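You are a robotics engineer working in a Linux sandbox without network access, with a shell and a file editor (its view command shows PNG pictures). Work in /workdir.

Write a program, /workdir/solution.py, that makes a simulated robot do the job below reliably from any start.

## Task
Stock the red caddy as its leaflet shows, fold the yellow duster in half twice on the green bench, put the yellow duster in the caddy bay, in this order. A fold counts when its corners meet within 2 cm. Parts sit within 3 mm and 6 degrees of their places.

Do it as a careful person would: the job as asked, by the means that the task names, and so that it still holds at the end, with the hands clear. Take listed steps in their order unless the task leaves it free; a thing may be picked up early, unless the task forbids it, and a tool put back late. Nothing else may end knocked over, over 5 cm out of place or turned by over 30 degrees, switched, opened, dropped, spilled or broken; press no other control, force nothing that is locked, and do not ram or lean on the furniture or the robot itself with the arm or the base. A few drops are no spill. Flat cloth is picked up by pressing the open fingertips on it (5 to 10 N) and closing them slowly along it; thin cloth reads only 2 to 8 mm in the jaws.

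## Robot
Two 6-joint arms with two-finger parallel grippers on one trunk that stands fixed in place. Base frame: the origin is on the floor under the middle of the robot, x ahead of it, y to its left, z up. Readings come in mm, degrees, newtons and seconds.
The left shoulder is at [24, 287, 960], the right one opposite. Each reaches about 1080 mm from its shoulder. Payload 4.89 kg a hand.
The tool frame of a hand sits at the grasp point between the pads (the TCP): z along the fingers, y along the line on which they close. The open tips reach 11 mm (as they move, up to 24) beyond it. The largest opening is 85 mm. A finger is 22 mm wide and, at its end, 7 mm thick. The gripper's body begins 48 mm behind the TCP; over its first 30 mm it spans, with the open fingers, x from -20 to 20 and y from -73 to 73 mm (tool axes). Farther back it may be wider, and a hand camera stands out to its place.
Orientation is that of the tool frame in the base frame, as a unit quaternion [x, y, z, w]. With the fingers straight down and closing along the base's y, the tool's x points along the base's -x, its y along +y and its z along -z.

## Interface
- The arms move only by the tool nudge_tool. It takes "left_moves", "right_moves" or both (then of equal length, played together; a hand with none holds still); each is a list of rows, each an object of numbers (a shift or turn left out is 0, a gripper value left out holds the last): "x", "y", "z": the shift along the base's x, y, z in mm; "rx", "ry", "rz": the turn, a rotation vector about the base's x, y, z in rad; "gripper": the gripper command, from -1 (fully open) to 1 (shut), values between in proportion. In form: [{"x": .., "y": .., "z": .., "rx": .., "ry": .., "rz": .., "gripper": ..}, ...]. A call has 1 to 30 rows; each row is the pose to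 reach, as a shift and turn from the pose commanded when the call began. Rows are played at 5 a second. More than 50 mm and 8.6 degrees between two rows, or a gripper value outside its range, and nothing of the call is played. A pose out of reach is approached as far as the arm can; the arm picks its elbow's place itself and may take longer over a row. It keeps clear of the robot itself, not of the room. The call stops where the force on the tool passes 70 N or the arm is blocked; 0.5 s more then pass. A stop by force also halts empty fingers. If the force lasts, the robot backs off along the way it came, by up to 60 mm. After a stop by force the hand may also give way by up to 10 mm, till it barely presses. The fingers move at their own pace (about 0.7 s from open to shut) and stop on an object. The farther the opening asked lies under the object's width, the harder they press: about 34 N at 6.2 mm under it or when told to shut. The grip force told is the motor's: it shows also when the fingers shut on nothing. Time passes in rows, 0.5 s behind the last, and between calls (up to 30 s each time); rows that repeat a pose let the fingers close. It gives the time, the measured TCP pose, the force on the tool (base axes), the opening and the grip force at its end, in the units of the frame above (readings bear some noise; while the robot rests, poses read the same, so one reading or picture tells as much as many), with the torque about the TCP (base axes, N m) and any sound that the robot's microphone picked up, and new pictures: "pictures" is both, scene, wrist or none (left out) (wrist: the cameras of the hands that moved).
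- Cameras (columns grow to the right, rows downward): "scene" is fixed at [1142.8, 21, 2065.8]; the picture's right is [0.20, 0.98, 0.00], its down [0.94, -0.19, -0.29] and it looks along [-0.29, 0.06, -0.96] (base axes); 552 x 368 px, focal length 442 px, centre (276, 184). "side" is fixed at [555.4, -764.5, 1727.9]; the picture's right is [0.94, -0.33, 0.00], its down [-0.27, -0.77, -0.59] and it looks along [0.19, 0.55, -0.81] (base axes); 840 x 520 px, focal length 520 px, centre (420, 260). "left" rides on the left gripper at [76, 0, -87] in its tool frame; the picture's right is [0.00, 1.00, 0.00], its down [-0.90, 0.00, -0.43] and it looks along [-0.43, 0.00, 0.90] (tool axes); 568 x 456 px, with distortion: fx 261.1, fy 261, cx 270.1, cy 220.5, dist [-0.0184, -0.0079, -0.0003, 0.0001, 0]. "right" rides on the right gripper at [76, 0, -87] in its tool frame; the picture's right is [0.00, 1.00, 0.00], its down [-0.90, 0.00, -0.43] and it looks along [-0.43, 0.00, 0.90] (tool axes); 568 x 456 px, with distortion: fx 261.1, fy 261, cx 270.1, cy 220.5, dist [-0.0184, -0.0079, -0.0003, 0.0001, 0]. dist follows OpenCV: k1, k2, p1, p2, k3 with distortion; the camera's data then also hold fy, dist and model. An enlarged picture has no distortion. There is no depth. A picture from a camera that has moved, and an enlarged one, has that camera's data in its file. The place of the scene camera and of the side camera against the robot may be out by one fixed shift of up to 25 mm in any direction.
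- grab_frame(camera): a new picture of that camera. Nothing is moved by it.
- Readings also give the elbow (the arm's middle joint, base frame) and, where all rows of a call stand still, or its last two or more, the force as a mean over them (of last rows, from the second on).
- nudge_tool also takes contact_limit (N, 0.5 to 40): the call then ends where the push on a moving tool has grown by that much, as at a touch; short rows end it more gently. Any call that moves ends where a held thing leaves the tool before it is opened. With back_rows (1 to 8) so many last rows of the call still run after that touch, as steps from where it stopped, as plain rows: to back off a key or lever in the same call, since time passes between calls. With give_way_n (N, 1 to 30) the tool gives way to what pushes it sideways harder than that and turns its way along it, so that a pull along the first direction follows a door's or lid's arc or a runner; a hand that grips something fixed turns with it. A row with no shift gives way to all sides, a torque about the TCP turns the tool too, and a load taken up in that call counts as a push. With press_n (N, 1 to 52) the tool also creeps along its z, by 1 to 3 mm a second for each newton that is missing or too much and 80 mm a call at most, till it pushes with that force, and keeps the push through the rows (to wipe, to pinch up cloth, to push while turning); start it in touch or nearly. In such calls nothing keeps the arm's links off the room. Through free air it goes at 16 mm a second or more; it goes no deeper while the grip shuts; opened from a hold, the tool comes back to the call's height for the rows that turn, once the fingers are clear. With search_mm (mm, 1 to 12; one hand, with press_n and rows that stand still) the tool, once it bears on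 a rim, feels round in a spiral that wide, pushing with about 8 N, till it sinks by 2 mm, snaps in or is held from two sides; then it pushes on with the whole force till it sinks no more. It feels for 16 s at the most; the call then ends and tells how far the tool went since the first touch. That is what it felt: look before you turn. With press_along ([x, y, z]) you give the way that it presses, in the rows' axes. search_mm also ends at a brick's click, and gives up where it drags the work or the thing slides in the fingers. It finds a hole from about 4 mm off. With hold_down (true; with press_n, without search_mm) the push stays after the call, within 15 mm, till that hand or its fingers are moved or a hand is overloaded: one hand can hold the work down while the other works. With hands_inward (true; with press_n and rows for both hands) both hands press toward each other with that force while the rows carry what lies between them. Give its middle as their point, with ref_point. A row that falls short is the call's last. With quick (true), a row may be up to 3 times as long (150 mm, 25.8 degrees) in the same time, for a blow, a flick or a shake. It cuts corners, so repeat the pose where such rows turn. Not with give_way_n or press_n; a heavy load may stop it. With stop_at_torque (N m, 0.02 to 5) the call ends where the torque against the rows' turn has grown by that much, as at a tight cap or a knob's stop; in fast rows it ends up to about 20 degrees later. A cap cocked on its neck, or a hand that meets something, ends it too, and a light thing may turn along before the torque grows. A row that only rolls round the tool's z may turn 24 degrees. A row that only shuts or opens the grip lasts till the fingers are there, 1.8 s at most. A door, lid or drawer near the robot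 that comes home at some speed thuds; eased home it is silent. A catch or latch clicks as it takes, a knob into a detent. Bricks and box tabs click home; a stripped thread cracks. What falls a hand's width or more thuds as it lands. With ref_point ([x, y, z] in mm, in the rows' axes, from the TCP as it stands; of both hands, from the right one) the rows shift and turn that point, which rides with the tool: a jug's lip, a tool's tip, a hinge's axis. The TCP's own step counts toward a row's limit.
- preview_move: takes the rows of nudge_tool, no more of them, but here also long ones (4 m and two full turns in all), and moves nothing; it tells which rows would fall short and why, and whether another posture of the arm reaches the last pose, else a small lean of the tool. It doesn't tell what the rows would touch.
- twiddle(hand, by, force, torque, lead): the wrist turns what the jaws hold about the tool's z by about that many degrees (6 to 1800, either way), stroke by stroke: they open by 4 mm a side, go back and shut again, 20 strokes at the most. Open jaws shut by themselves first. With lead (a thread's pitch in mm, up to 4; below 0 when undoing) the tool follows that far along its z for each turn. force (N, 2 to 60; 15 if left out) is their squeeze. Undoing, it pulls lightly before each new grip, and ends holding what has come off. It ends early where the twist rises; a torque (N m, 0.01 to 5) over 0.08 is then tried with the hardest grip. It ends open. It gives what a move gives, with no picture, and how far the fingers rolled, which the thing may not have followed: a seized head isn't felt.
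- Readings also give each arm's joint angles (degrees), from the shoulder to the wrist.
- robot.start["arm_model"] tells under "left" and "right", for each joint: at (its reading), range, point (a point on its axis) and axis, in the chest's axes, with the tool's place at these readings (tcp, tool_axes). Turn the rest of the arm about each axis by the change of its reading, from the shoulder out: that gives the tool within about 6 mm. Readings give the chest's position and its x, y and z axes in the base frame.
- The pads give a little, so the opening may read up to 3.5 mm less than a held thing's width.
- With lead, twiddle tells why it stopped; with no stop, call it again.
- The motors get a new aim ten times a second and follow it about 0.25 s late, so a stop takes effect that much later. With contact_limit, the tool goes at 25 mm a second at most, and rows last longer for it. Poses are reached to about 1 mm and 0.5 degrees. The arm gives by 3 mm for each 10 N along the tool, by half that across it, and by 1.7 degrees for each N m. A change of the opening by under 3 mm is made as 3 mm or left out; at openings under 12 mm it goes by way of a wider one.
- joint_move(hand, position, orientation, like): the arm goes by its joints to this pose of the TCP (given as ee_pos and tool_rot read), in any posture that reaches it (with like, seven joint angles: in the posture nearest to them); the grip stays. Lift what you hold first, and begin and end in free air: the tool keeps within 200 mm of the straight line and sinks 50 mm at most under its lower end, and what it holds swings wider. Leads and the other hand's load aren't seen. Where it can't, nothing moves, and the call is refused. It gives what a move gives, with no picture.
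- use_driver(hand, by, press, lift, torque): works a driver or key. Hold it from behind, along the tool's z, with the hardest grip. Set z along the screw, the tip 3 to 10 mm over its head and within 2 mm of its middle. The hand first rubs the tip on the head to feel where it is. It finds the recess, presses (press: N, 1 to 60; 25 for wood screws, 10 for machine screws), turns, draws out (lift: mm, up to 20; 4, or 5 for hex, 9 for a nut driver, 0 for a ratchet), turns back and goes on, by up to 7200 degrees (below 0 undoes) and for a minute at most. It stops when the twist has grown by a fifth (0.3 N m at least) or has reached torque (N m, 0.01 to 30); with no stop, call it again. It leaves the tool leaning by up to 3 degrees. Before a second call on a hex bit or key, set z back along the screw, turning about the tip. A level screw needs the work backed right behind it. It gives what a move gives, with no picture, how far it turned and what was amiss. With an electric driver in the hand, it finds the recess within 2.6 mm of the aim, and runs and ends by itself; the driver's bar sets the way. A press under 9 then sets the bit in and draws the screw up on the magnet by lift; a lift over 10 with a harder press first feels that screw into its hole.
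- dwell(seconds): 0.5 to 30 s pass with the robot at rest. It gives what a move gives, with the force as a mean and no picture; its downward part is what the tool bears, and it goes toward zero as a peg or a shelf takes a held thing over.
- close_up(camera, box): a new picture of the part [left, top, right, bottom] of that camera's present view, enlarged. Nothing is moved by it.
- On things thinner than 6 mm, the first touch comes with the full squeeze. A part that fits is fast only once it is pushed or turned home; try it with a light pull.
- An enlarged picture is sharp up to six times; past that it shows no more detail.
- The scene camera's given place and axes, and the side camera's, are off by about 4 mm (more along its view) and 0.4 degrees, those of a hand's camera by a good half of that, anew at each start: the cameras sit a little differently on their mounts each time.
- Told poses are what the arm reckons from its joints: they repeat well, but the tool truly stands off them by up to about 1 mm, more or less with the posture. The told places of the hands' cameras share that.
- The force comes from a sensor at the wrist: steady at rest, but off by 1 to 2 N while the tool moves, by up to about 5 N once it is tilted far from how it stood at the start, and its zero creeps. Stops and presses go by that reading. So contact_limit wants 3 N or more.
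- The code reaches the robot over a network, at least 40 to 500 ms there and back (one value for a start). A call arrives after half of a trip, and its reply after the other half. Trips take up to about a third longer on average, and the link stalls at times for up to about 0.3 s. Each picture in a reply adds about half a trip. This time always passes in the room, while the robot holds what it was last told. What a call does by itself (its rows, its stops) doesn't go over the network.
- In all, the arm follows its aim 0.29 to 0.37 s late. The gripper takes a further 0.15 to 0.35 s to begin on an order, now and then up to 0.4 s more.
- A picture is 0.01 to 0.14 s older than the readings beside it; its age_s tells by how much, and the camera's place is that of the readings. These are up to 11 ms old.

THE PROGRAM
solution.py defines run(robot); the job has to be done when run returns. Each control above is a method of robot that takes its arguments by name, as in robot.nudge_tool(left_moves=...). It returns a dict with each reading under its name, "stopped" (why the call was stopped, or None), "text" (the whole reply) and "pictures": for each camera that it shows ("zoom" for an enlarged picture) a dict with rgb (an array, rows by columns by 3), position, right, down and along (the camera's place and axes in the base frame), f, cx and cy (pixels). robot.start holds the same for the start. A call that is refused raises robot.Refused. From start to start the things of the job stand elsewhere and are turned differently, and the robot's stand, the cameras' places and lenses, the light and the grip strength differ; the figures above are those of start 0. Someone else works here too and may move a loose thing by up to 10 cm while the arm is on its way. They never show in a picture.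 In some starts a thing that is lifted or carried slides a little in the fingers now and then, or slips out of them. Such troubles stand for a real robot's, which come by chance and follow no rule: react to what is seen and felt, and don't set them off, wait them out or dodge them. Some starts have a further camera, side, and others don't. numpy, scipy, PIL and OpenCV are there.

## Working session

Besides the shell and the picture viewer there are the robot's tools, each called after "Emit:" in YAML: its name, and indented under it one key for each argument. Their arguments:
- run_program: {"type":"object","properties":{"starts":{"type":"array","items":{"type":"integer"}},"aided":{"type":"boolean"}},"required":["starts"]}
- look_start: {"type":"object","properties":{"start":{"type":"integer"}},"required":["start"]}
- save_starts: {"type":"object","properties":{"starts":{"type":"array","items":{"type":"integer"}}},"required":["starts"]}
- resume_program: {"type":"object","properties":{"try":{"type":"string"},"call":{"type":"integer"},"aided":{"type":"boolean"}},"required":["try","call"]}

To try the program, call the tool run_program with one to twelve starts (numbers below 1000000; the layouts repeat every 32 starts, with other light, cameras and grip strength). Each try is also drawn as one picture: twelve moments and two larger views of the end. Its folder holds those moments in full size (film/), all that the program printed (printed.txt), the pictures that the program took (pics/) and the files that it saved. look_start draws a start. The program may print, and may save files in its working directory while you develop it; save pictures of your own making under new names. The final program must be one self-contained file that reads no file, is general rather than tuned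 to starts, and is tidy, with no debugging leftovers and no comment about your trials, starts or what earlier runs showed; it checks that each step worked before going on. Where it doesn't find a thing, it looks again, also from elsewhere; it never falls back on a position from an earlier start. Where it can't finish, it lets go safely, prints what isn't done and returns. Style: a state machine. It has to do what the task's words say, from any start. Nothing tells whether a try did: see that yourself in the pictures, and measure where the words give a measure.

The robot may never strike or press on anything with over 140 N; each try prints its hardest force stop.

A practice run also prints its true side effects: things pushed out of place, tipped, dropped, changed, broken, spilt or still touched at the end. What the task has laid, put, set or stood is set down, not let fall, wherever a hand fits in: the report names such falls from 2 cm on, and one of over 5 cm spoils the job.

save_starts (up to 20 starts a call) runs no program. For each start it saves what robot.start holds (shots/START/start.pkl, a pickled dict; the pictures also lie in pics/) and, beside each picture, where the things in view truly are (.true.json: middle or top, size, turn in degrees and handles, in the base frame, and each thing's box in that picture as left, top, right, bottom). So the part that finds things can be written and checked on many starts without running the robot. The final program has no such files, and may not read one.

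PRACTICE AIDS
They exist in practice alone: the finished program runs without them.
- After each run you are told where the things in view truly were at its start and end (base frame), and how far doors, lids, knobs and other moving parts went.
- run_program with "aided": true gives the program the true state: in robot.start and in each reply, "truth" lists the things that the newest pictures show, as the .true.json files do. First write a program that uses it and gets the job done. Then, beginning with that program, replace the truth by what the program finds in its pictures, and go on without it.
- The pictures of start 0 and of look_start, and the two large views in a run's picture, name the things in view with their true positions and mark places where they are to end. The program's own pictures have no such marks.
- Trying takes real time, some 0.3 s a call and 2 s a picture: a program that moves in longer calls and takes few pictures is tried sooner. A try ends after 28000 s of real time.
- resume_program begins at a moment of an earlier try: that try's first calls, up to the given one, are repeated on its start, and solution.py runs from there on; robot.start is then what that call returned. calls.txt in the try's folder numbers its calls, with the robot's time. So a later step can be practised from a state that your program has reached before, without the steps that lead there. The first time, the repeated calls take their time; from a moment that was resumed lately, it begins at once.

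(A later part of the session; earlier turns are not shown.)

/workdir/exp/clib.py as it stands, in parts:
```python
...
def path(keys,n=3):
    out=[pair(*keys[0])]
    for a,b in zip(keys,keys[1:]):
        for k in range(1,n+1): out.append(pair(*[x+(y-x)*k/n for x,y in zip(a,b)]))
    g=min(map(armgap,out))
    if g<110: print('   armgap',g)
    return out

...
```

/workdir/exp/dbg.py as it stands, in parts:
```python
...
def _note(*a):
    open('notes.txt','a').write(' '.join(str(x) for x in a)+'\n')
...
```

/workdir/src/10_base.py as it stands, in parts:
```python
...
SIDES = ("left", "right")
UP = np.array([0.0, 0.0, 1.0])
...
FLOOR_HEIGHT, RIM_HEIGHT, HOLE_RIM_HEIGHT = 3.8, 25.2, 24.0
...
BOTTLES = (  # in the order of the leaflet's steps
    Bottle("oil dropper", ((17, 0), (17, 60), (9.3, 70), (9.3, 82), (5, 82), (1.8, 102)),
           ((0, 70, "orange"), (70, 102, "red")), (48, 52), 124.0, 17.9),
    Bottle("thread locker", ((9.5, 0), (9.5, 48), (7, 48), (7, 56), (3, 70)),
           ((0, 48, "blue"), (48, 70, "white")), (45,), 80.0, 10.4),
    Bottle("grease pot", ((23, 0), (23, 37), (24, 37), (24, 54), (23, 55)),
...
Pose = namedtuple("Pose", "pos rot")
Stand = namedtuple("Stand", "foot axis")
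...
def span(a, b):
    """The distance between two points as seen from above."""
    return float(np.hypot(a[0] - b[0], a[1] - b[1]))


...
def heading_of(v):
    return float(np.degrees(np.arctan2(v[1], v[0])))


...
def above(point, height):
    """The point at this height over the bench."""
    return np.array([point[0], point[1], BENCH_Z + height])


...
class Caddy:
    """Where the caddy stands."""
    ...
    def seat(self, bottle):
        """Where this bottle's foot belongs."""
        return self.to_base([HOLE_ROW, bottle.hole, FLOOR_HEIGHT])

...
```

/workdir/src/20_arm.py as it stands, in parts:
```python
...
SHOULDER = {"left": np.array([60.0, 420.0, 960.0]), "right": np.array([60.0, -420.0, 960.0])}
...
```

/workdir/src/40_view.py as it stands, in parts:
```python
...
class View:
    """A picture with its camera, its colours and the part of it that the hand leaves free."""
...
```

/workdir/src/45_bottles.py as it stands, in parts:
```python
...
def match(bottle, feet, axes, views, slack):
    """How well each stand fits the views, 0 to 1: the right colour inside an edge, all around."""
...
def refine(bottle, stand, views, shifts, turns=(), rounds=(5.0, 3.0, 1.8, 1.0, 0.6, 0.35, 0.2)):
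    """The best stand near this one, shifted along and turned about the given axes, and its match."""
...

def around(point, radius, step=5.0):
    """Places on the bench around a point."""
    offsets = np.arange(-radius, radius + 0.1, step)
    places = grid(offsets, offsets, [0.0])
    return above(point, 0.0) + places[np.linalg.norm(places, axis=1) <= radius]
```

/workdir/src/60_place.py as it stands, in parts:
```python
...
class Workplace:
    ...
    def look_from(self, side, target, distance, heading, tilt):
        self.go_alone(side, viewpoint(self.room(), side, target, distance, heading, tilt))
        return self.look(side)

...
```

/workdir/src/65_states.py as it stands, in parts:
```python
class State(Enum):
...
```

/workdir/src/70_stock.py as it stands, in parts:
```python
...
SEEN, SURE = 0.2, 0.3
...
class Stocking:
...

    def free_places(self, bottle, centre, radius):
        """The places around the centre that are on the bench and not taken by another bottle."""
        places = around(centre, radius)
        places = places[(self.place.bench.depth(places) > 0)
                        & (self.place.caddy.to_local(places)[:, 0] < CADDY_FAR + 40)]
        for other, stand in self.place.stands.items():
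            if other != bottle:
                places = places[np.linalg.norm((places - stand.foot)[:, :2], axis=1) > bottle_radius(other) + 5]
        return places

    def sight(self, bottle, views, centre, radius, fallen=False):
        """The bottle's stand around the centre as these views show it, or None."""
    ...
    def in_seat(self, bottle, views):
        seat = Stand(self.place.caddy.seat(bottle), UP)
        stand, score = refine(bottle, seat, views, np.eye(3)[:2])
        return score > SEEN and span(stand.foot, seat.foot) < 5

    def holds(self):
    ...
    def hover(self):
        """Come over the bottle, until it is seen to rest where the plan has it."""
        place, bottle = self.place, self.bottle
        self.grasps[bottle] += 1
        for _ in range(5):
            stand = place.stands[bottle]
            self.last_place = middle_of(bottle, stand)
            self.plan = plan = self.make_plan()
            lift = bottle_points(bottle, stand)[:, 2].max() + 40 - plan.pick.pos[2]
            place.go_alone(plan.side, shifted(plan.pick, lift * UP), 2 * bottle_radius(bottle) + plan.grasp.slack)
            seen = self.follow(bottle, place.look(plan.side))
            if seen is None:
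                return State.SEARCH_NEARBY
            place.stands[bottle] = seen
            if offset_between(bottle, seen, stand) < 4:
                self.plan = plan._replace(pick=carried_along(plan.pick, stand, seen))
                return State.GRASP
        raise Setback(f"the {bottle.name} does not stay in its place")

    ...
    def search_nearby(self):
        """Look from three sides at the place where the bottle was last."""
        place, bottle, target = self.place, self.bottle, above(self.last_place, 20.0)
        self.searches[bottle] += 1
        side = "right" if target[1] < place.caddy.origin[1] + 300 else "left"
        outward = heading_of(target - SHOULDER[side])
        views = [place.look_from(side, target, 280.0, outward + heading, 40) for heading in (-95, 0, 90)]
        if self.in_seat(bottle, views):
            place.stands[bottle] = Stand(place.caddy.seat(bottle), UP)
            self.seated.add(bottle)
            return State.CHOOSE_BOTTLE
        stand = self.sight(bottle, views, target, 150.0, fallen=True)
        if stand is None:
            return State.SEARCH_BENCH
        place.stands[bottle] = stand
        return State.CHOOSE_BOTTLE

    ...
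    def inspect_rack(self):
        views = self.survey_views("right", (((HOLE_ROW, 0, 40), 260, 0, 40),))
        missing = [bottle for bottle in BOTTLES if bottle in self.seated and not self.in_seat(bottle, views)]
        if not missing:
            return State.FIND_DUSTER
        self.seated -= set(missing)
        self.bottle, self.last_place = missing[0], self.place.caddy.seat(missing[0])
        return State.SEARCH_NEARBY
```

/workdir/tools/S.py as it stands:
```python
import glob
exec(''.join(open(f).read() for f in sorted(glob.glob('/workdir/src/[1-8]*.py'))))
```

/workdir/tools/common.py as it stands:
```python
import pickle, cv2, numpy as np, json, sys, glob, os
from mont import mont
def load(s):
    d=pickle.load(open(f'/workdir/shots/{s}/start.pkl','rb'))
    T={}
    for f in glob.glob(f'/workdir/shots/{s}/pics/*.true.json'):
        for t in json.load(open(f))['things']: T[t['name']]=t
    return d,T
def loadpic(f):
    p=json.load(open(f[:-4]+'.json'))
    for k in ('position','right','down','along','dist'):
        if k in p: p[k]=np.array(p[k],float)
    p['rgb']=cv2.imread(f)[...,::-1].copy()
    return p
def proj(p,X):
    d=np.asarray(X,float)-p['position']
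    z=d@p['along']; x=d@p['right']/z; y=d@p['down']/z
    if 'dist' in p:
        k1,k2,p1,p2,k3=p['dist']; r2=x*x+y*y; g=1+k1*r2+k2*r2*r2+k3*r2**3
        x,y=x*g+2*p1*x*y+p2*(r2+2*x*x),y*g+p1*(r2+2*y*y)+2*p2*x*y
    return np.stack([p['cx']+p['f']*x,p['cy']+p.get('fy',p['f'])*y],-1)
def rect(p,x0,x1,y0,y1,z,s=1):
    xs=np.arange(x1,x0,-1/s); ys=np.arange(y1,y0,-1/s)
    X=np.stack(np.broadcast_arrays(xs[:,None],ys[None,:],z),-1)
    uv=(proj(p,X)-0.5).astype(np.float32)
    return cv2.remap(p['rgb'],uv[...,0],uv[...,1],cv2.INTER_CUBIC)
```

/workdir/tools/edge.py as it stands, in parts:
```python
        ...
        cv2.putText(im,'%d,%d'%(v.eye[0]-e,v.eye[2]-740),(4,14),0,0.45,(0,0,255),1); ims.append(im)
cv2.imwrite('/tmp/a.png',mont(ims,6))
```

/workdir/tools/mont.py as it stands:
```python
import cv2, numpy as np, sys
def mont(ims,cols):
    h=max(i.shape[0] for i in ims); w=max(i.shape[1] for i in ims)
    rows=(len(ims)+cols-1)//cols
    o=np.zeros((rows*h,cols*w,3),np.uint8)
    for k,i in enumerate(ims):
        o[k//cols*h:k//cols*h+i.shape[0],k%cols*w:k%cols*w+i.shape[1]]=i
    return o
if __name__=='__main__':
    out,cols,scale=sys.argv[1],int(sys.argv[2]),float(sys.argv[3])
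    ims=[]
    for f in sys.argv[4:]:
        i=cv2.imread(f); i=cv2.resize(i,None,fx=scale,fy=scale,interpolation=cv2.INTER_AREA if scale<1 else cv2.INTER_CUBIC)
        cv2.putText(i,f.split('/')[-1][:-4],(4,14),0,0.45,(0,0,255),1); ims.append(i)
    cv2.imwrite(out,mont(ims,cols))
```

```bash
s=s.replace("CAMERA_SIGHT = np.array([-0.43, 0.0, 0.903])","CAMERA_SIGHT = np.array([-0.267, 0.0, 0.964])  # the middle of what the fingers leave in view")
s=s.replace('''    def force(self, side):
        return np.array(self.reading[side + "_force"], float)

    def picture(self, camera):
        return self.robot.grab_frame(camera=camera)["pictures"][camera]

    def close_up(self, camera, box):
        return self.robot.close_up(camera=camera, box=[int(edge) for edge in box])["pictures"]["zoom"]
''','''    def squeezes(self, side):
        return self.reading[side + "_grip_force"] > 8

    def picture(self, camera):
        reply = self.robot.grab_frame(camera=camera)
        self.reading = {**self.reading, **reply}
        return reply["pictures"][camera]
''')
open(p,'w').write(s)
E
cat > exp/dbg.py <<'E'


# ---- debugging wrapper
import json as _json, time as _time
np.set_printoptions(precision=1, suppress=True, linewidth=200)
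_T={}; _LOG=[]; _S={'state':'start','trail':[]}; QUIET=globals().get('QUIET',1)
_pic=Rig.picture
def _picture(self,camera):
    p=_pic(self,camera)
    for t in self.reading.get('truth') or []: _T[t['name']]=t
    _LOG.append(dict(tag=camera+' '+_S['state'],truth=self.reading.get('truth'),clock=self.reading['clock'],mounts={s:_S['place'].mounts[s].tolist() for s in SIDES},pose={s:[self.pose(s).pos.tolist(),self.pose(s).rot.tolist(),self.opening(s)] for s in SIDES}))
    _json.dump(_LOG,open('log.json','w')); return p
Rig.picture=_picture
def _note(*a):
    open('notes.txt','a').write(' '.join(str(x) for x in a)+'\n')
_play=Rig.play
def _playw(self,steps,**k):
    st=_play(self,steps,**k)
    if st or 'search_mm' in k: _note('    stop',self.reading['clock'],k,st,self.reading['text'][:300] if 'search_mm' in k else '')
    return st
Rig.play=_playw
def _cloth():
    t=_T.get('yellow duster')
    if not t: return ''
    c=np.array(t['own_corners']); D=lambda i,j: round(float(np.linalg.norm(c[i]-c[j])))
    return ' '.join('%d,%d,%d'%(p[0],p[1],p[2]-740) for p in c)+' top %d | %d %d | %d %d %d %d'%(t['top_z']-740,D(0,3),D(1,2),D(0,1),D(2,3),D(0,2),D(1,3))
_fc=find_corner
def find_corner(view,guess,direction,radius):
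    r=_fc(view,guess,direction,radius); t=_T.get('yellow duster')
    if t:
        c=np.array(t['own_corners']); _note('    corner',r if r is None else r[:2],'guess',guess[:2],'err',None if r is None else (r-c[np.argmin(np.linalg.norm(c-r,axis=1))])[:2],_cloth(),[_S['place'].rig.opening(s) for s in SIDES])
    return r
_steps=steps_of
def steps_of(stocking,folding):
    place=stocking.place; rig=place.rig; _S['place']=place
    for t in rig.reading.get('truth') or []: _T[t['name']]=t
    _LOG.append(dict(tag='start',truth=rig.reading.get('truth') or []))
    S=_steps(stocking,folding)
    def wrap(st,f):
        def g():
            _S['state']=st.name; t0=_time.time(); n=None
            try:
                n=f(); return n
            except Exception as e:
                _note('  !!',type(e).__name__,e); raise
            finally:
                b=stocking.bottle; x=''
                if st.value<=12 and b and st not in (State.CHOOSE_BOTTLE,State.INSPECT_RACK):
                    x=b.name[:5]; p=stocking.plan
                    if b in place.stands and b.name in _T: x+=' err %s tilt %s axis %s'%(middle_of(b,place.stands[b])-_T[b.name]['centre'],_T[b.name].get('tilt'),place.stands[b].axis.round(2).tolist())
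                    if p and st==State.HOVER: x+=' %s %s score %.1f'%(p.side,tuple(p.grasp),p.score)
                    if p and st in (State.GRASP,State.CARRY,State.LOWER,State.LET_GO): x+=' w %.1f off %s F %s'%(rig.opening(p.side),rig.pose(p.side).pos-p.place.pos,rig.reading[p.side+'_force'])
                if st==State.SURVEY and place.bench: x='caddy %s bench %s %.1f mounts %s %s '%(place.caddy.place,place.bench.point[0],place.bench.heading,place.mounts['right'],place.mounts['left'])+' '.join('%s %.1f'%(b.name[:3],span(s.foot,_T[b.name]['centre']) if b.name in _T else -1) for b,s in place.stands.items())
                if st in (State.FIND_DUSTER,State.INSPECT_BAY) and folding.sheet:
                    s=folding.sheet; x='%s hd %.1f %.0f x %.0f fill %.2f || %s'%(' '.join('%.0f,%.0f'%tuple(p[:2]) for p in s.corners),s.heading,s.length,s.width,s.area/s.length/s.width,_cloth())
                if st!=State.CHOOSE_BOTTLE: _note('%4.0f %3.0fs %d %s'%(rig.reading['clock'],_time.time()-t0,len(_LOG),st.name),x)
        return g
    S={k:v._replace(action=wrap(k,v.action)) for k,v in S.items()}
    if 'hook' in globals(): hook(S,stocking,folding,place)
    return S
E
./mk exp/dbg.py && python3 -c "import solution" && wc -l solution.py
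```

```text
1677 solution.py
```

Emit:
run_program:
  starts: [7,6]
  aided: true

```text
start 7: the program ran to its end; ended at 543 s after 234 calls; force stops 0; side effects: none; picture: runs/030_start7/film.png
truly, at the start (base frame, mm): oil dropper middle [682.0, -394.0, 791.0], turned 53.0 degrees; thread locker middle [803.0, -400.0, 775.0], turned -12.0 degrees; grease pot middle [644.0, -156.0, 767.0], turned -156.0 degrees; sealant stick middle [668.0, -246.0, 777.0], turned -62.0 degrees; leak tester middle [710.0, 5.0, 787.0], turned -36.0 degrees; graphite puffer middle [632.0, -39.0, 778.0], turned 117.0 degrees; yellow duster middle [828.0, 277.0, 742.0], its own corners [[671.0, 399.0, 741.0], [690.0, 140.0, 741.0], [984.0, 139.0, 741.0], [964.0, 434.0, 741.0]], 94% lying open; green bench top [946.0, 110.0, 740.0], turned -90.0 degrees; caddy bay top [823.0, -190.0, 744.0], turned -90.0 degrees
truly, at the end (base frame, mm): oil dropper middle [965.0, -66.0, 795.0], turned -86.0 degrees; thread locker middle [964.0, -110.0, 779.0], turned -92.0 degrees; grease pot middle [964.0, -160.0, 771.0], turned 61.0 degrees; sealant stick middle [964.0, -213.0, 781.0], turned -158.0 degrees; leak tester middle [964.0, -262.0, 791.0], turned -156.0 degrees; graphite puffer middle [964.0, -315.0, 782.0], turned -38.0 degrees; yellow duster middle [828.0, 277.0, 742.0], its own corners [[671.0, 399.0, 741.0], [690.0, 140.0, 741.0], [984.0, 139.0, 741.0], [964.0, 434.0, 741.0]], 94% lying open; green bench top [946.0, 110.0, 740.0], turned -90.0 degrees; caddy bay top [823.0, -190.0, 744.0], turned -90.0 degrees
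CARRY: stopped in row 14 (right hand): the held thing left the tool; the commanded pose is now the measured one
Not done: the duster is not folded twice; the duster is not in the bay.

start 6: the program ran to its end; ended at 472 s after 192 calls; force stops 0; side effects: none; picture: runs/030_start6/film.png
truly, at the start (base frame, mm): oil dropper middle [774.0, -410.0, 791.0], turned 138.0 degrees; thread locker middle [624.0, -311.0, 775.0], turned -6.0 degrees; grease pot middle [644.0, -390.0, 767.0], turned -153.0 degrees; sealant stick middle [649.0, -188.0, 777.0], turned -80.0 degrees; leak tester middle [663.0, -128.0, 787.0], turned -118.0 degrees; graphite puffer middle [645.0, -11.0, 778.0], turned 109.0 degrees; yellow duster middle [830.0, 257.0, 742.0], its own corners [[687.0, 395.0, 741.0], [678.0, 136.0, 741.0], [970.0, 103.0, 741.0], [983.0, 398.0, 741.0]], 94% lying open; green bench top [946.0, 110.0, 740.0], turned -90.0 degrees; caddy bay top [823.0, -190.0, 744.0], turned -90.0 degrees; red caddy middle [856.0, -190.0, 753.0], turned -90.0 degrees
truly, at the end (base frame, mm): oil dropper middle [965.0, -67.0, 795.0], turned 2.0 degrees; thread locker middle [964.0, -111.0, 779.0], turned -110.0 degrees; grease pot middle [964.0, -161.0, 771.0], turned 87.0 degrees; sealant stick middle [964.0, -213.0, 781.0], turned -32.0 degrees; leak tester middle [964.0, -263.0, 791.0], turned 111.0 degrees; graphite puffer middle [964.0, -315.0, 782.0], turned -19.0 degrees; yellow duster middle [830.0, 257.0, 742.0], its own corners [[687.0, 395.0, 741.0], [678.0, 136.0, 741.0], [970.0, 103.0, 741.0], [983.0, 398.0, 741.0]], 94% lying open; green bench top [946.0, 110.0, 740.0], turned -90.0 degrees; caddy bay top [823.0, -190.0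, 744.0], turned -90.0 degrees
Not done: the duster is not folded twice; the duster is not in the bay.
```

```bash
cd /workdir && cut -c1-230 runs/030_start7/notes.txt; echo; grep -v "GRASP\|RELEASE" runs/030_start6/notes.txt | cut -c1-230
```

```text
   3   3s 3 FIND_CADDY 
  48  32s 9 SURVEY caddy [ 822.9 -190.     0. ] bench 596.0 -0.0 mounts [-1.2 -0.7  4.1 -0.1  0.1  0.2] [ 2.3 -0.   2.9 -0.1  0.3 -0.1] gre 1.0 lea 2.1 oil 1.3 gra 1.7 sea 0.5 thr 1.0
  59   7s 10 HOVER oil d err [-0.9  0.4  0. ] tilt 0 axis [0.0, 0.0, 1.0] right (30, 48, 6.0, 20.0) score 14.3
  72   7s 11 GRASP oil d err [-0.9  0.4  0. ] tilt 0 axis [0.0, 0.0, 1.0] w 33.6 off [-276.2 -326.6   -3.5] F [0.7, -1.1, -1.1]
  82   9s 11 CARRY oil d err [-0.9  0.4  0. ] tilt 0 axis [0.0, 0.0, 1.0] w 33.6 off [-0.   0.9 34.8] F [0.8, 1.7, 0.3]
    stop 84.8 {'contact_limit': 6} stopped in row 10 (right hand): the force on the tool changed by as much as was asked; the commanded pose now lies on the row's line, as far along as the tool got 
  85   2s 11 LOWER oil d err [-0.9  0.4  0. ] tilt 0 axis [0.0, 0.0, 1.0] w 33.6 off [ 0.4 -0.4  1. ] F [0.6, 1.5, 2.5]
  88   3s 12 RELEASE oil d err [-1.  -0.  -0.2] tilt 0 axis [0.0, 0.0, 1.0]
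  94   4s 13 HOVER threa err [-0.6  0.4  0. ] tilt 0 axis [0.0, 0.0, 1.0] right (30, 45, 6.0, 20.0) score 8.9
 104   7s 14 GRASP threa err [-0.6  0.4  0. ] tilt 0 axis [0.0, 0.0, 1.0] w 18.9 off [-158.2 -286.8   -4.5] F [1.0, -1.6, -0.8]
 113   7s 14 CARRY threa err [-0.6  0.4  0. ] tilt 0 axis [0.0, 0.0, 1.0] w 18.9 off [-0.2 -0.3 35.2] F [1.2, 0.1, -0.2]
    stop 116.1 {'contact_limit': 6} stopped in row 10 (right hand): the force on the tool changed by as much as was asked; the commanded pose now lies on the row's line, as far along as the tool got 
 116   2s 14 LOWER threa err [-0.6  0.4  0. ] tilt 0 axis [0.0, 0.0, 1.0] w 18.9 off [ 0.2  0.3 -0.6] F [1.2, 0.6, 1.6]
 119   3s 15 RELEASE threa err [ 0.1 -0.  -0.2] tilt 0 axis [0.0, 0.0, 1.0]
 125   4s 16 HOVER greas err [-1.2 -0.6  0.5] tilt 0 axis [0.0, 0.0, 1.0] right (30, 46, 6.0, 20.0) score 13.8
 134   6s 17 GRASP greas err [-1.2 -0.6  0.5] tilt 0 axis [0.0, 0.0, 1.0] w 46.7 off [-315.7    5.8   -3.5] F [0.2, -1.2, -0.9]
 140   4s 17 CARRY greas err [-1.2 -0.6  0.5] tilt 0 axis [0.0, 0.0, 1.0] w 46.7 off [ 0.1  0.1 34.8] F [0.7, 1.2, 0.2]
    stop 142.6 {'contact_limit': 6} stopped in row 10 (right hand): the force on the tool changed by as much as was asked; the commanded pose now lies on the row's line, as far along as the tool got 
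 143   2s 17 LOWER greas err [-1.2 -0.6  0.5] tilt 0 axis [0.0, 0.0, 1.0] w 46.7 off [-0.  -0.   0.3] F [1.0, 1.5, 1.6]
 146   2s 18 RELEASE greas err [ 0.1 -0.   0.3] tilt 0 axis [0.0, 0.0, 1.0]
 152   5s 19 HOVER seala err [-0.2 -0.4  0.5] tilt 0 axis [0.0, 0.0, 1.0] right (30, 64, 6.0, 20.0) score 13.5
 162   6s 20 GRASP seala err [-0.2 -0.4  0.5] tilt 0 axis [0.0, 0.0, 1.0] w 23.9 off [-293.3  -31.4   -3.6] F [0.8, -1.5, -1.6]
 168   5s 20 CARRY seala err [-0.2 -0.4  0.5] tilt 0 axis [0.0, 0.0, 1.0] w 23.9 off [ 0.2  0.2 35. ] F [1.3, 0.4, 0.0]
    stop 170.8 {'contact_limit': 6} stopped in row 10 (right hand): the force on the tool changed by as much as was asked; the commanded pose now lies on the row's line, as far along as the tool got 
 171   2s 20 LOWER seala err [-0.2 -0.4  0.5] tilt 0 axis [0.0, 0.0, 1.0] w 23.9 off [-0.4 -0.3  0.4] F [1.7, 0.7, 1.4]
 174   3s 21 RELEASE seala err [0.1 1.  0.3] tilt 0 axis [0.0, 0.0, 1.0]
 179   4s 22 HOVER leak  err [-1.5 -0.7  0. ] tilt 0 axis [0.0, 0.0, 1.0] right (30, 52, 6.0, 20.0) score 13.3
 189   6s 23 GRASP leak  err [-1.5 -0.7  0. ] tilt 0 axis [0.0, 0.0, 1.0] w 39.6 off [-249.7  268.7   -3.2] F [0.8, -1.8, -1.1]
 197   7s 23 CARRY leak  err [-1.5 -0.7  0. ] tilt 0 axis [0.0, 0.0, 1.0] w 39.1 off [-0.1 -0.2 35.2] F [0.9, 0.9, -0.6]
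    stop 199.7 {'contact_limit': 6} stopped in row 10 (right hand): the force on the tool changed by as much as was asked; the commanded pose now lies on the row's line, as far along as the tool got 
 200   3s 23 LOWER leak  err [-1.5 -0.7  0. ] tilt 0 axis [0.0, 0.0, 1.0] w 39.1 off [-0.1  0.2  0.7] F [0.7, 1.2, 1.9]
 203   3s 24 RELEASE leak  err [ 0.1 -0.  -0.2] tilt 0 axis [0.0, 0.0, 1.0]
 209   5s 25 HOVER graph err [0.1 0.3 0. ] tilt 0 axis [0.0, 0.0, 1.0] right (30, 58, 6.0, 20.0) score 13.6
 219   6s 26 GRASP graph err [0.1 0.3 0. ] tilt 0 axis [0.0, 0.0, 1.0] w 28.8 off [-329.5  280.3   -3.8] F [-0.3, -1.4, 0.8]
    stop 222.9 {} stopped in row 14 (right hand): the held thing left the tool; the commanded pose is now the measured one 
  !! Setback stopped in row 14 (right hand): the held thing left the tool; the commanded pose is now the measured one
 223   3s 26 CARRY graph err [0.1 0.3 0. ] tilt 0 axis [0.0, 0.0, 1.0] w 0.0 off [-187.8  132.9   37.6] F [1.0, -1.5, -1.5]
 227   2s 26 LET_GO graph err [0.1 0.3 0. ] tilt 0 axis [0.0, 0.0, 1.0] w 41.2 off [-188.3  133.2   95. ] F [1.6, -1.1, -1.6]
 247  15s 29 SEARCH_NEARBY graph err [-1.   0.3 -0.2] tilt 0 axis [0.0, 0.0, 1.0]
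 254   4s 30 HOVER graph err [-0.7 -0.5 -0.2] tilt 0 axis [0.0, 0.0, 1.0] right (30, 58, 6.0, 20.0) score 13.5
 264   6s 31 GRASP graph err [-0.7 -0.5 -0.2] tilt 0 axis [0.0, 0.0, 1.0] w 28.8 off [-226.8  175.9   -0.2] F [0.2, -1.5, -1.4]
 273   7s 31 CARRY graph err [-0.7 -0.5 -0.2] tilt 0 axis [0.0, 0.0, 1.0] w 28.8 off [-0.5 -0.8 34. ] F [1.3, 0.5, 0.2]
    stop 276.1 {'contact_limit': 6} stopped in row 10 (right hand): the force on the tool changed by as much as was asked; the commanded pose now lies on the row's line, as far along as the tool got 
 276   3s 31 LOWER graph err [-0.7 -0.5 -0.2] tilt 0 axis [0.0, 0.0, 1.0] w 28.8 off [ 0.2 -0.1  0.1] F [1.6, 1.4, 1.0]
 279   3s 32 RELEASE graph err [ 0.1 -0.  -0.2] tilt 0 axis [0.0, 0.0, 1.0]
 290   6s 33 INSPECT_RACK 
 306  11s 36 SEARCH_NEARBY threa err [ 0.1 -0.  -0.2] tilt 0 axis [0.0, 0.0, 1.0]
 317   8s 37 INSPECT_RACK 
 333  11s 40 SEARCH_NEARBY threa err [ 0.1 -0.  -0.2] tilt 0 axis [0.0, 0.0, 1.0]
 343   7s 41 INSPECT_RACK 
 360  12s 44 SEARCH_NEARBY threa err [ 0.1 -0.  -0.2] tilt 0 axis [0.0, 0.0, 1.0]
 370   7s 45 INSPECT_RACK 
 387  13s 48 SEARCH_NEARBY threa err [ 0.1 -0.  -0.2] tilt 0 axis [0.0, 0.0, 1.0]
 397   7s 49 INSPECT_RACK 
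 414  12s 52 SEARCH_NEARBY threa err [ 0.1 -0.  -0.2] tilt 0 axis [0.0, 0.0, 1.0]
 424   7s 53 INSPECT_RACK 
 440  12s 56 SEARCH_NEARBY threa err [ 0.1 -0.  -0.2] tilt 0 axis [0.0, 0.0, 1.0]
 451   7s 57 INSPECT_RACK 
 467  13s 60 SEARCH_NEARBY threa err [ 0.1 -0.  -0.2] tilt 0 axis [0.0, 0.0, 1.0]
 470   3s 61 HOVER greas err [-0.5 -1.2  0.3] tilt 0 axis [0.0, 0.0, 1.0] right (12, 46, 6.0, 20.0) score 6.4
 477   5s 62 GRASP greas err [-0.5 -1.2  0.3] tilt 0 axis [0.0, 0.0, 1.0] w 47.1 off [-0.4 -0.4  0.6] F [1.1, 0.7, 0.8]
 482   5s 62 CARRY greas err [-0.5 -1.2  0.3] tilt 0 axis [0.0, 0.0, 1.0] w 47.1 off [-0.4  0.1 35.3] F [1.4, 0.8, -1.0]
    stop 485.4 {'contact_limit': 6} stopped in row 10 (right hand): the force on the tool changed by as much as was asked; the commanded pose now lies on the row's line, as far along as the tool got 
 485   3s 62 LOWER greas err [-0.5 -1.2  0.3] tilt 0 axis [0.0, 0.0, 1.0] w 47.1 off [ 0.3 -0.5  0.4] F [1.2, 1.3, 1.3]
 488   4s 63 RELEASE greas err [-0.9 -0.   0.3] tilt 0 axis [0.0, 0.0, 1.0]
 499   7s 64 INSPECT_RACK 
 516  11s 67 SEARCH_NEARBY threa err [ 0.1 -0.  -0.2] tilt 0 axis [0.0, 0.0, 1.0]
 519   3s 68 HOVER greas err [-1.4 -0.9  0.3] tilt 0 axis [0.0, 0.0, 1.0] right (12, 46, 6.0, 20.0) score 6.4
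 526   5s 69 GRASP greas err [-1.4 -0.9  0.3] tilt 0 axis [0.0, 0.0, 1.0] w 47.1 off [ 0.4 -0.5  0. ] F [1.2, 0.6, 0.8]
 531   4s 69 CARRY greas err [-1.4 -0.9  0.3] tilt 0 axis [0.0, 0.0, 1.0] w 47.1 off [-0.4 -0.1 35.1] F [1.1, 0.9, -0.7]
    stop 534.1 {'contact_limit': 6} stopped in row 10 (right hand): the force on the tool changed by as much as was asked; the commanded pose now lies on the row's line, as far along as the tool got 
 534   3s 69 LOWER greas err [-1.4 -0.9  0.3] tilt 0 axis [0.0, 0.0, 1.0] w 47.1 off [-0.2 -0.   0.2] F [0.8, 0.4, 1.4]
 537   3s 70 RELEASE greas err [ 0.1 -0.   0.3] tilt 0 axis [0.0, 0.0, 1.0]

   3   4s 3 FIND_CADDY 
  50  32s 9 SURVEY caddy [ 823.1 -190.5   -0.2] bench 596.0 0.0 mounts [ 1.4  0.3  1.9 -0.1 -0.2  0.1] [-1.9  4.  -5.5  0.1  0.3 -0. ] gre 0.8 lea 1.3 oil 1.2 gra 1.5 sea 0.9 thr 0.4
  61   8s 10 HOVER oil d err [-0.8 -0.2  0. ] tilt 0 axis [0.0, 0.0, 1.0] right (30, 48, 6.0, 20.0) score 14.3
  83   9s 11 CARRY oil d err [-0.8 -0.2  0. ] tilt 0 axis [0.0, 0.0, 1.0] w 33.1 off [ 0.2 -0.  34.8] F [-1.2, -0.4, 0.6]
    stop 86.0 {'contact_limit': 6} stopped in row 10 (right hand): the force on the tool changed by as much as was asked; the commanded pose now lies on the row's line, as far along as the tool got 
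  86   3s 11 LOWER oil d err [-0.8 -0.2  0. ] tilt 0 axis [0.0, 0.0, 1.0] w 33.1 off [ 0.4 -0.   0.1] F [-1.1, 0.4, 2.4]
  96   5s 13 HOVER threa err [-0.3 -0.7  0. ] tilt 0 axis [0.0, 0.0, 1.0] right (30, 45, 6.0, 20.0) score 8.6
 117   8s 14 CARRY threa err [-0.3 -0.7  0. ] tilt 0 axis [0.0, 0.0, 1.0] w 18.7 off [ 0.3  0.4 35.2] F [-1.9, -1.3, 0.9]
    stop 119.8 {'contact_limit': 6} stopped in row 10 (right hand): the force on the tool changed by as much as was asked; the commanded pose now lies on the row's line, as far along as the tool got 
 120   2s 14 LOWER threa err [-0.3 -0.7  0. ] tilt 0 axis [0.0, 0.0, 1.0] w 18.7 off [0.1 0.5 0.4] F [-1.3, 0.5, 2.7]
 128   3s 16 HOVER greas err [-0.6 -0.5  0.5] tilt 0 axis [0.0, 0.0, 1.0] right (30, 46, 6.0, 20.0) score 13.9
 147   7s 17 CARRY greas err [-0.6 -0.5  0.5] tilt 0 axis [0.0, 0.0, 1.0] w 46.4 off [-0.2  0.2 35.1] F [-1.3, 0.1, 0.2]
    stop 149.8 {'contact_limit': 6} stopped in row 10 (right hand): the force on the tool changed by as much as was asked; the commanded pose now lies on the row's line, as far along as the tool got 
 150   2s 17 LOWER greas err [-0.6 -0.5  0.5] tilt 0 axis [0.0, 0.0, 1.0] w 46.4 off [-0.2  0.2  0.4] F [-0.9, -0.1, 1.4]
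 158   3s 19 HOVER seala err [-0.6 -0.   0.5] tilt 0 axis [0.0, 0.0, 1.0] right (30, 64, 6.0, 20.0) score 13.0
 177   7s 20 CARRY seala err [-0.6 -0.   0.5] tilt 0 axis [0.0, 0.0, 1.0] w 23.9 off [ 0.4 -1.  35.4] F [-1.6, 0.0, 0.3]
    stop 180.0 {'contact_limit': 6} stopped in row 10 (right hand): the force on the tool changed by as much as was asked; the commanded pose now lies on the row's line, as far along as the tool got 
 180   2s 20 LOWER seala err [-0.6 -0.   0.5] tilt 0 axis [0.0, 0.0, 1.0] w 23.9 off [-0.   0.4  0.7] F [-1.3, -0.1, 1.5]
 189   4s 22 HOVER leak  err [-0.6 -0.   0. ] tilt 0 axis [0.0, 0.0, 1.0] right (30, 52, 6.0, 20.0) score 13.7
 207   8s 23 CARRY leak  err [-0.6 -0.   0. ] tilt 0 axis [0.0, 0.0, 1.0] w 39.6 off [-0.4 -0.6 35.5] F [-1.6, -0.3, 0.1]
    stop 209.9 {'contact_limit': 6} stopped in row 10 (right hand): the force on the tool changed by as much as was asked; the commanded pose now lies on the row's line, as far along as the tool got 
 210   3s 23 LOWER leak  err [-0.6 -0.   0. ] tilt 0 axis [0.0, 0.0, 1.0] w 39.6 off [0.1 0.5 0.9] F [-1.0, 0.2, 1.4]
 220   5s 25 HOVER graph err [0.4 0.2 0. ] tilt 0 axis [0.0, 0.0, 1.0] right (30, 58, 6.0, 20.0) score 13.6
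 241   8s 26 CARRY graph err [0.4 0.2 0. ] tilt 0 axis [0.0, 0.0, 1.0] w 28.8 off [-0.3 -0.8 34.5] F [-1.1, -0.6, 0.6]
    stop 243.9 {'contact_limit': 6} stopped in row 10 (right hand): the force on the tool changed by as much as was asked; the commanded pose now lies on the row's line, as far along as the tool got 
 244   3s 26 LOWER graph err [0.4 0.2 0. ] tilt 0 axis [0.0, 0.0, 1.0] w 28.8 off [0.  0.4 0.9] F [-0.6, 0.1, 2.2]
 258   6s 28 INSPECT_RACK 
 275  11s 31 SEARCH_NEARBY threa err [ 0.6  0.1 -0.2] tilt 0 axis [0.0, 0.0, 1.0]
 285   6s 32 INSPECT_RACK 
 302  11s 35 SEARCH_NEARBY threa err [ 0.6  0.1 -0.2] tilt 0 axis [0.0, 0.0, 1.0]
 313   6s 36 INSPECT_RACK 
 330  11s 39 SEARCH_NEARBY threa err [ 0.6  0.1 -0.2] tilt 0 axis [0.0, 0.0, 1.0]
 340   7s 40 INSPECT_RACK 
 357  12s 43 SEARCH_NEARBY threa err [ 0.6  0.1 -0.2] tilt 0 axis [0.0, 0.0, 1.0]
 368   7s 44 INSPECT_RACK 
 385  12s 47 SEARCH_NEARBY threa err [ 0.6  0.1 -0.2] tilt 0 axis [0.0, 0.0, 1.0]
 395   7s 48 INSPECT_RACK 
 412  12s 51 SEARCH_NEARBY threa err [ 0.6  0.1 -0.2] tilt 0 axis [0.0, 0.0, 1.0]
 423   6s 52 INSPECT_RACK 
 440  12s 55 SEARCH_NEARBY threa err [ 0.6  0.1 -0.2] tilt 0 axis [0.0, 0.0, 1.0]
 450   7s 56 INSPECT_RACK 
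 467  13s 59 SEARCH_NEARBY threa err [ 0.6  0.1 -0.2] tilt 0 axis [0.0, 0.0, 1.0]
```

```bash
cd /workdir && cat > tools/ds.py <<'E'
from S import *
from common import *
import collections,time
np.set_printoptions(precision=2,suppress=True,linewidth=200)
class Shot:
    def __init__(s,start,l,f,T): s.start,s.l,s.f,s.T,s.tag=start,l,f,T,l['tag']; s.side=s.tag.split()[0]
    def view(s):
        p=loadpic(s.f)
        if s.side not in SIDES: return View(p)
        P=s.l['pose'][s.side]; return View(p,Pose(np.array(P[0]),np.array(P[1])),P[2],np.array(s.l['mounts'][s.side]))
def dataset(run,key=''):
    for d in sorted(glob.glob(f'/workdir/runs/{run}' + ('' if 'start' in run else '_start*')),key=lambda d:int(d.split('start')[-1])):
        if not os.path.exists(d+'/log.json'): continue
        L=json.load(open(d+'/log.json')); fs=[f for f in sorted(glob.glob(d+'/pics/*.png')) if not os.path.basename(f).startswith('000')][-(len(L)-1):]
        T={t['name']:t for t in L[0]['truth']}
        for l,f in zip(L[1:],fs):
            T=dict(T); T.update({t['name']:t for t in l['truth'] or []})
            if key in l['tag']: yield Shot(int(d.split('start')[-1]),l,f,T)
def caddy_of(s):
    l=[l for l in open(os.path.dirname(s.f)+'/../notes.txt') if 'SURVEY caddy' in l]
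    return Caddy(*map(float,l[-1].split('[')[1].split(']')[0].split())) if l else Caddy(*s.T['caddy bay']['top'][:2],0)
E
cd tools; cat > t.py <<'E'
from ds import *
ims=[]
for s in list(dataset('030_start7','INSPECT'))[:1]+list(dataset('030_start6','INSPECT'))[:1]:
    v=s.view(); c=caddy_of(s)
    print([(round(span(st.foot,c.seat(b)),1),round(q,2)) for b in BOTTLES for st,q in [refine(b,Stand(c.seat(b),UP),[v],np.eye(3)[:2])]])
    ims.append(cv2.imread(s.f))
cv2.imwrite('/tmp/a.png',mont(ims,2))
E
python3 t.py
```

```text
[(1.1, 0.35), (6.5, 0.31), (0.8, 0.35), (1.7, 0.49), (0.9, 0.36), (0.2, 0.52)]
[(0.9, 0.33), (6.9, 0.27), (1.2, 0.32), (1.2, 0.46), (0.8, 0.35), (0.7, 0.52)]
```

View /tmp/a.png

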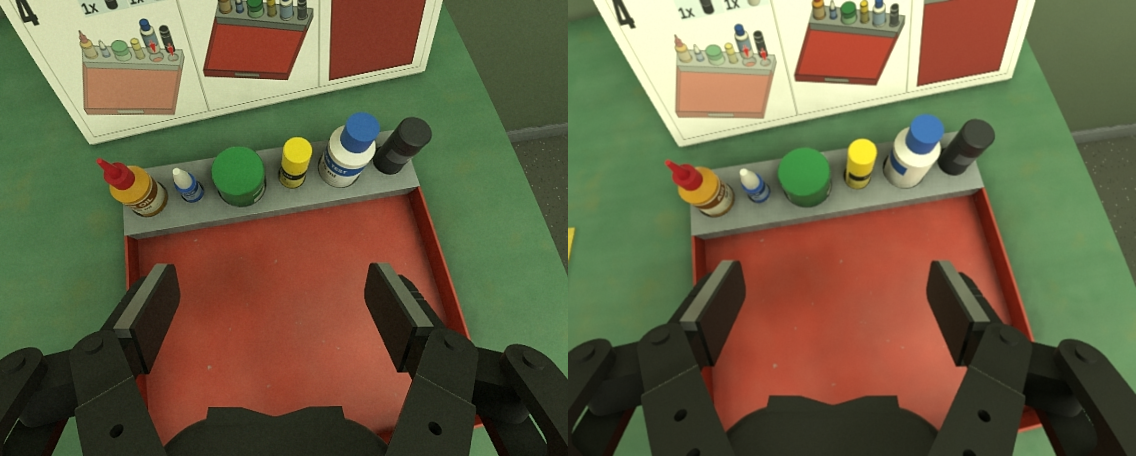

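```bash
cd /workdir && python3 - <<'E'
p='/workdir/src/45_bottles.py'; s=open(p).read()
s=s.replace('''def around(point''','''def seat_match(bottle, views, caddy):
    """How far from its hole the part of a bottle that stands out of the rack is seen, and its match."""
    sunk = HOLE_RIM_HEIGHT - FLOOR_HEIGHT
    part = bottle._replace(profile=tuple((radius, max(height - sunk, 0.0)) for radius, height in bottle.profile),
                           bands=tuple((low - sunk, top - sunk, colour) for low, top, colour in bottle.bands))
    stand, score = refine(part, Stand(caddy.seat(bottle) + sunk * UP, UP), views, np.eye(3)[:2])
    return span(stand.foot, caddy.seat(bottle)), score


def around(point''')
open(p,'w').write(s)
p='/workdir/src/70_stock.py'; s=open(p).read()
s=s.replace('''        seat = Stand(self.place.caddy.seat(bottle), UP)
        stand, score = refine(bottle, seat, views, np.eye(3)[:2])
        return score > SEEN and span(stand.foot, seat.foot) < 5
''','''        offset, score = seat_match(bottle, views, self.place.caddy)
        return score > SEEN and offset < 5
''')
s=s.replace('''    def free_places(''','''    def views_around(self, target):
        side = "right" if target[1] < self.place.caddy.origin[1] + 300 else "left"
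        outward = heading_of(target - SHOULDER[side])
        return [self.place.look_from(side, above(target, 20.0), 280.0, outward + heading, 40)
                for heading in (-95, 0, 90)]

    def free_places(''')
s=s.replace('''        place, bottle, target = self.place, self.bottle, above(self.last_place, 20.0)
        self.searches[bottle] += 1
        side = "right" if target[1] < place.caddy.origin[1] + 300 else "left"
        outward = heading_of(target - SHOULDER[side])
        views = [place.look_from(side, target, 280.0, outward + heading, 40) for heading in (-95, 0, 90)]
''','''        place, bottle = self.place, self.bottle
        self.searches[bottle] += 1
        views = self.views_around(self.last_place)
''').replace("self.sight(bottle, views, target, 150.0, fallen=True)","self.sight(bottle, views, self.last_place, 150.0, fallen=True)")
s=s.replace('''        missing = [bottle for bottle in BOTTLES if bottle in self.seated and not self.in_seat(bottle, views)]
        if not missing:
            return State.FIND_DUSTER
        self.seated -= set(missing)
        self.bottle, self.last_place = missing[0], self.place.caddy.seat(missing[0])
        return State.SEARCH_NEARBY
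''','''        for bottle in BOTTLES:
            seat = self.place.caddy.seat(bottle)
            if (bottle in self.seated and not self.in_seat(bottle, views)
                    and not self.in_seat(bottle, self.views_around(seat))):
                self.seated.remove(bottle)
                self.bottle, self.last_place = bottle, seat
                return State.SEARCH_NEARBY
        return State.FIND_DUSTER
''')
open(p,'w').write(s)
E
cd tools; cat > t.py <<'E'
from ds import *
for run in ('030_start7','030_start6'):
  L=list(dataset(run)); c=caddy_of(L[0]); f=lambda V:' '.join('%4.1f %.2f |'%seat_match(b,V,c) for b in BOTTLES)
  for s in [s for s in L if 'RELEASE' in s.tag][:6]+[s for s in L if 'INSPECT' in s.tag][:1]: print(s.tag,f([s.view()]))
  N=[s for s in L if 'NEARBY' in s.tag]; print('near',f([s.view() for s in N[-3:]]))
E
python3 t.py; grep -n "grab_frame" ../runs/030_start7/calls.txt | sed -n '30,33p'; grep -n "grab_frame" ../runs/030_start6/calls.txt | sed -n '25,28p'
```

```text
right RELEASE  0.9 0.62 | 16.9 0.05 | 14.4 0.00 |  0.4 0.00 |  0.4 0.00 |  0.4 0.00 |
right RELEASE  0.7 0.62 |  0.7 0.42 |  5.5 0.00 |  2.5 0.00 |  0.4 0.00 |  0.4 0.00 |
right RELEASE  1.0 0.42 |  2.8 0.38 |  0.1 0.70 |  4.9 0.00 |  0.4 0.00 |  0.4 0.00 |
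right RELEASE  1.2 0.45 |  2.1 0.43 |  0.6 0.69 |  0.7 0.67 |  5.3 0.10 |  1.5 0.35 |
right RELEASE  0.9 0.46 |  0.2 0.39 |  1.6 0.48 |  0.6 0.65 |  0.2 0.50 | 15.9 0.18 |
right RELEASE  2.5 0.09 | 13.3 0.55 |  1.5 0.45 |  0.4 0.67 |  0.3 0.48 |  0.7 0.57 |
right INSPECT_RACK  0.8 0.40 |  2.0 0.39 |  0.6 0.40 |  0.4 0.59 |  1.1 0.42 |  0.9 0.65 |
near  0.6 0.39 |  1.2 0.35 |  0.3 0.40 |  0.8 0.58 |  0.3 0.46 |  1.5 0.45 |
right RELEASE  0.2 0.57 |  7.4 0.02 |  0.4 0.00 |  0.4 0.00 |  0.4 0.00 |  0.4 0.00 |
right RELEASE  0.3 0.60 |  1.9 0.39 |  3.4 0.00 |  3.1 0.01 |  0.4 0.00 |  0.4 0.00 |
right RELEASE  0.4 0.37 |  1.9 0.37 |  0.3 0.69 |  2.5 0.01 |  0.4 0.00 |  0.4 0.00 |
right RELEASE  1.2 0.39 |  1.8 0.39 |  0.5 0.63 |  0.7 0.66 | 10.1 0.10 |  1.8 0.31 |
right RELEASE  1.5 0.39 |  0.7 0.35 |  1.7 0.45 |  0.9 0.60 |  0.4 0.49 |  2.4 0.17 |
right RELEASE  1.8 0.07 | 12.6 0.49 |  1.2 0.38 |  0.6 0.60 |  0.2 0.39 |  0.8 0.56 |
right INSPECT_RACK  1.4 0.37 |  2.3 0.34 |  0.5 0.37 |  0.5 0.56 |  1.2 0.41 |  1.5 0.65 |
near  0.8 0.36 |  1.7 0.29 |  0.3 0.36 |  0.6 0.57 |  0.6 0.44 |  1.7 0.43 |
113:113 257.3 s grab_frame
125:125 279.5 s grab_frame
128:128 290.1 s grab_frame
130:130 293.0 s grab_frame
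99:99 223.4 s grab_frame
111:111 247.5 s grab_frame
114:114 258.2 s grab_frame
116:116 261.2 s grab_frame
```

```bash
cd /workdir && python3 - <<'E'
p='/workdir/exp/dbg.py'; s=open(p).read()
s=s.replace("""    if st or 'search_mm' in k: _note(""","""    if (st and not (_S['state']=='LOWER' and 'as was asked' in st)) or 'search_mm' in k: _note(""")
s=s.replace("self.reading['clock'],k,st,self.reading['text'][:300] if 'search_mm' in k else '')","self.reading['clock'],list(k),st and st[:90],self.reading['text'][:300] if 'search_mm' in k else '')")
open(p,'w').write(s)
E
cat > tools/n.sh <<'E'
#!/bin/bash
# n.sh run pattern [width]
cd /workdir; for d in $(ls -d runs/$1* | sort -t t -k3 -n -V); do echo "== $d"; grep -E "$2" $d/notes.txt | cut -c1-${3:-220}; done
E
chmod +x tools/n.sh; ./mk exp/dbg.py; nproc
```

```text
2
```

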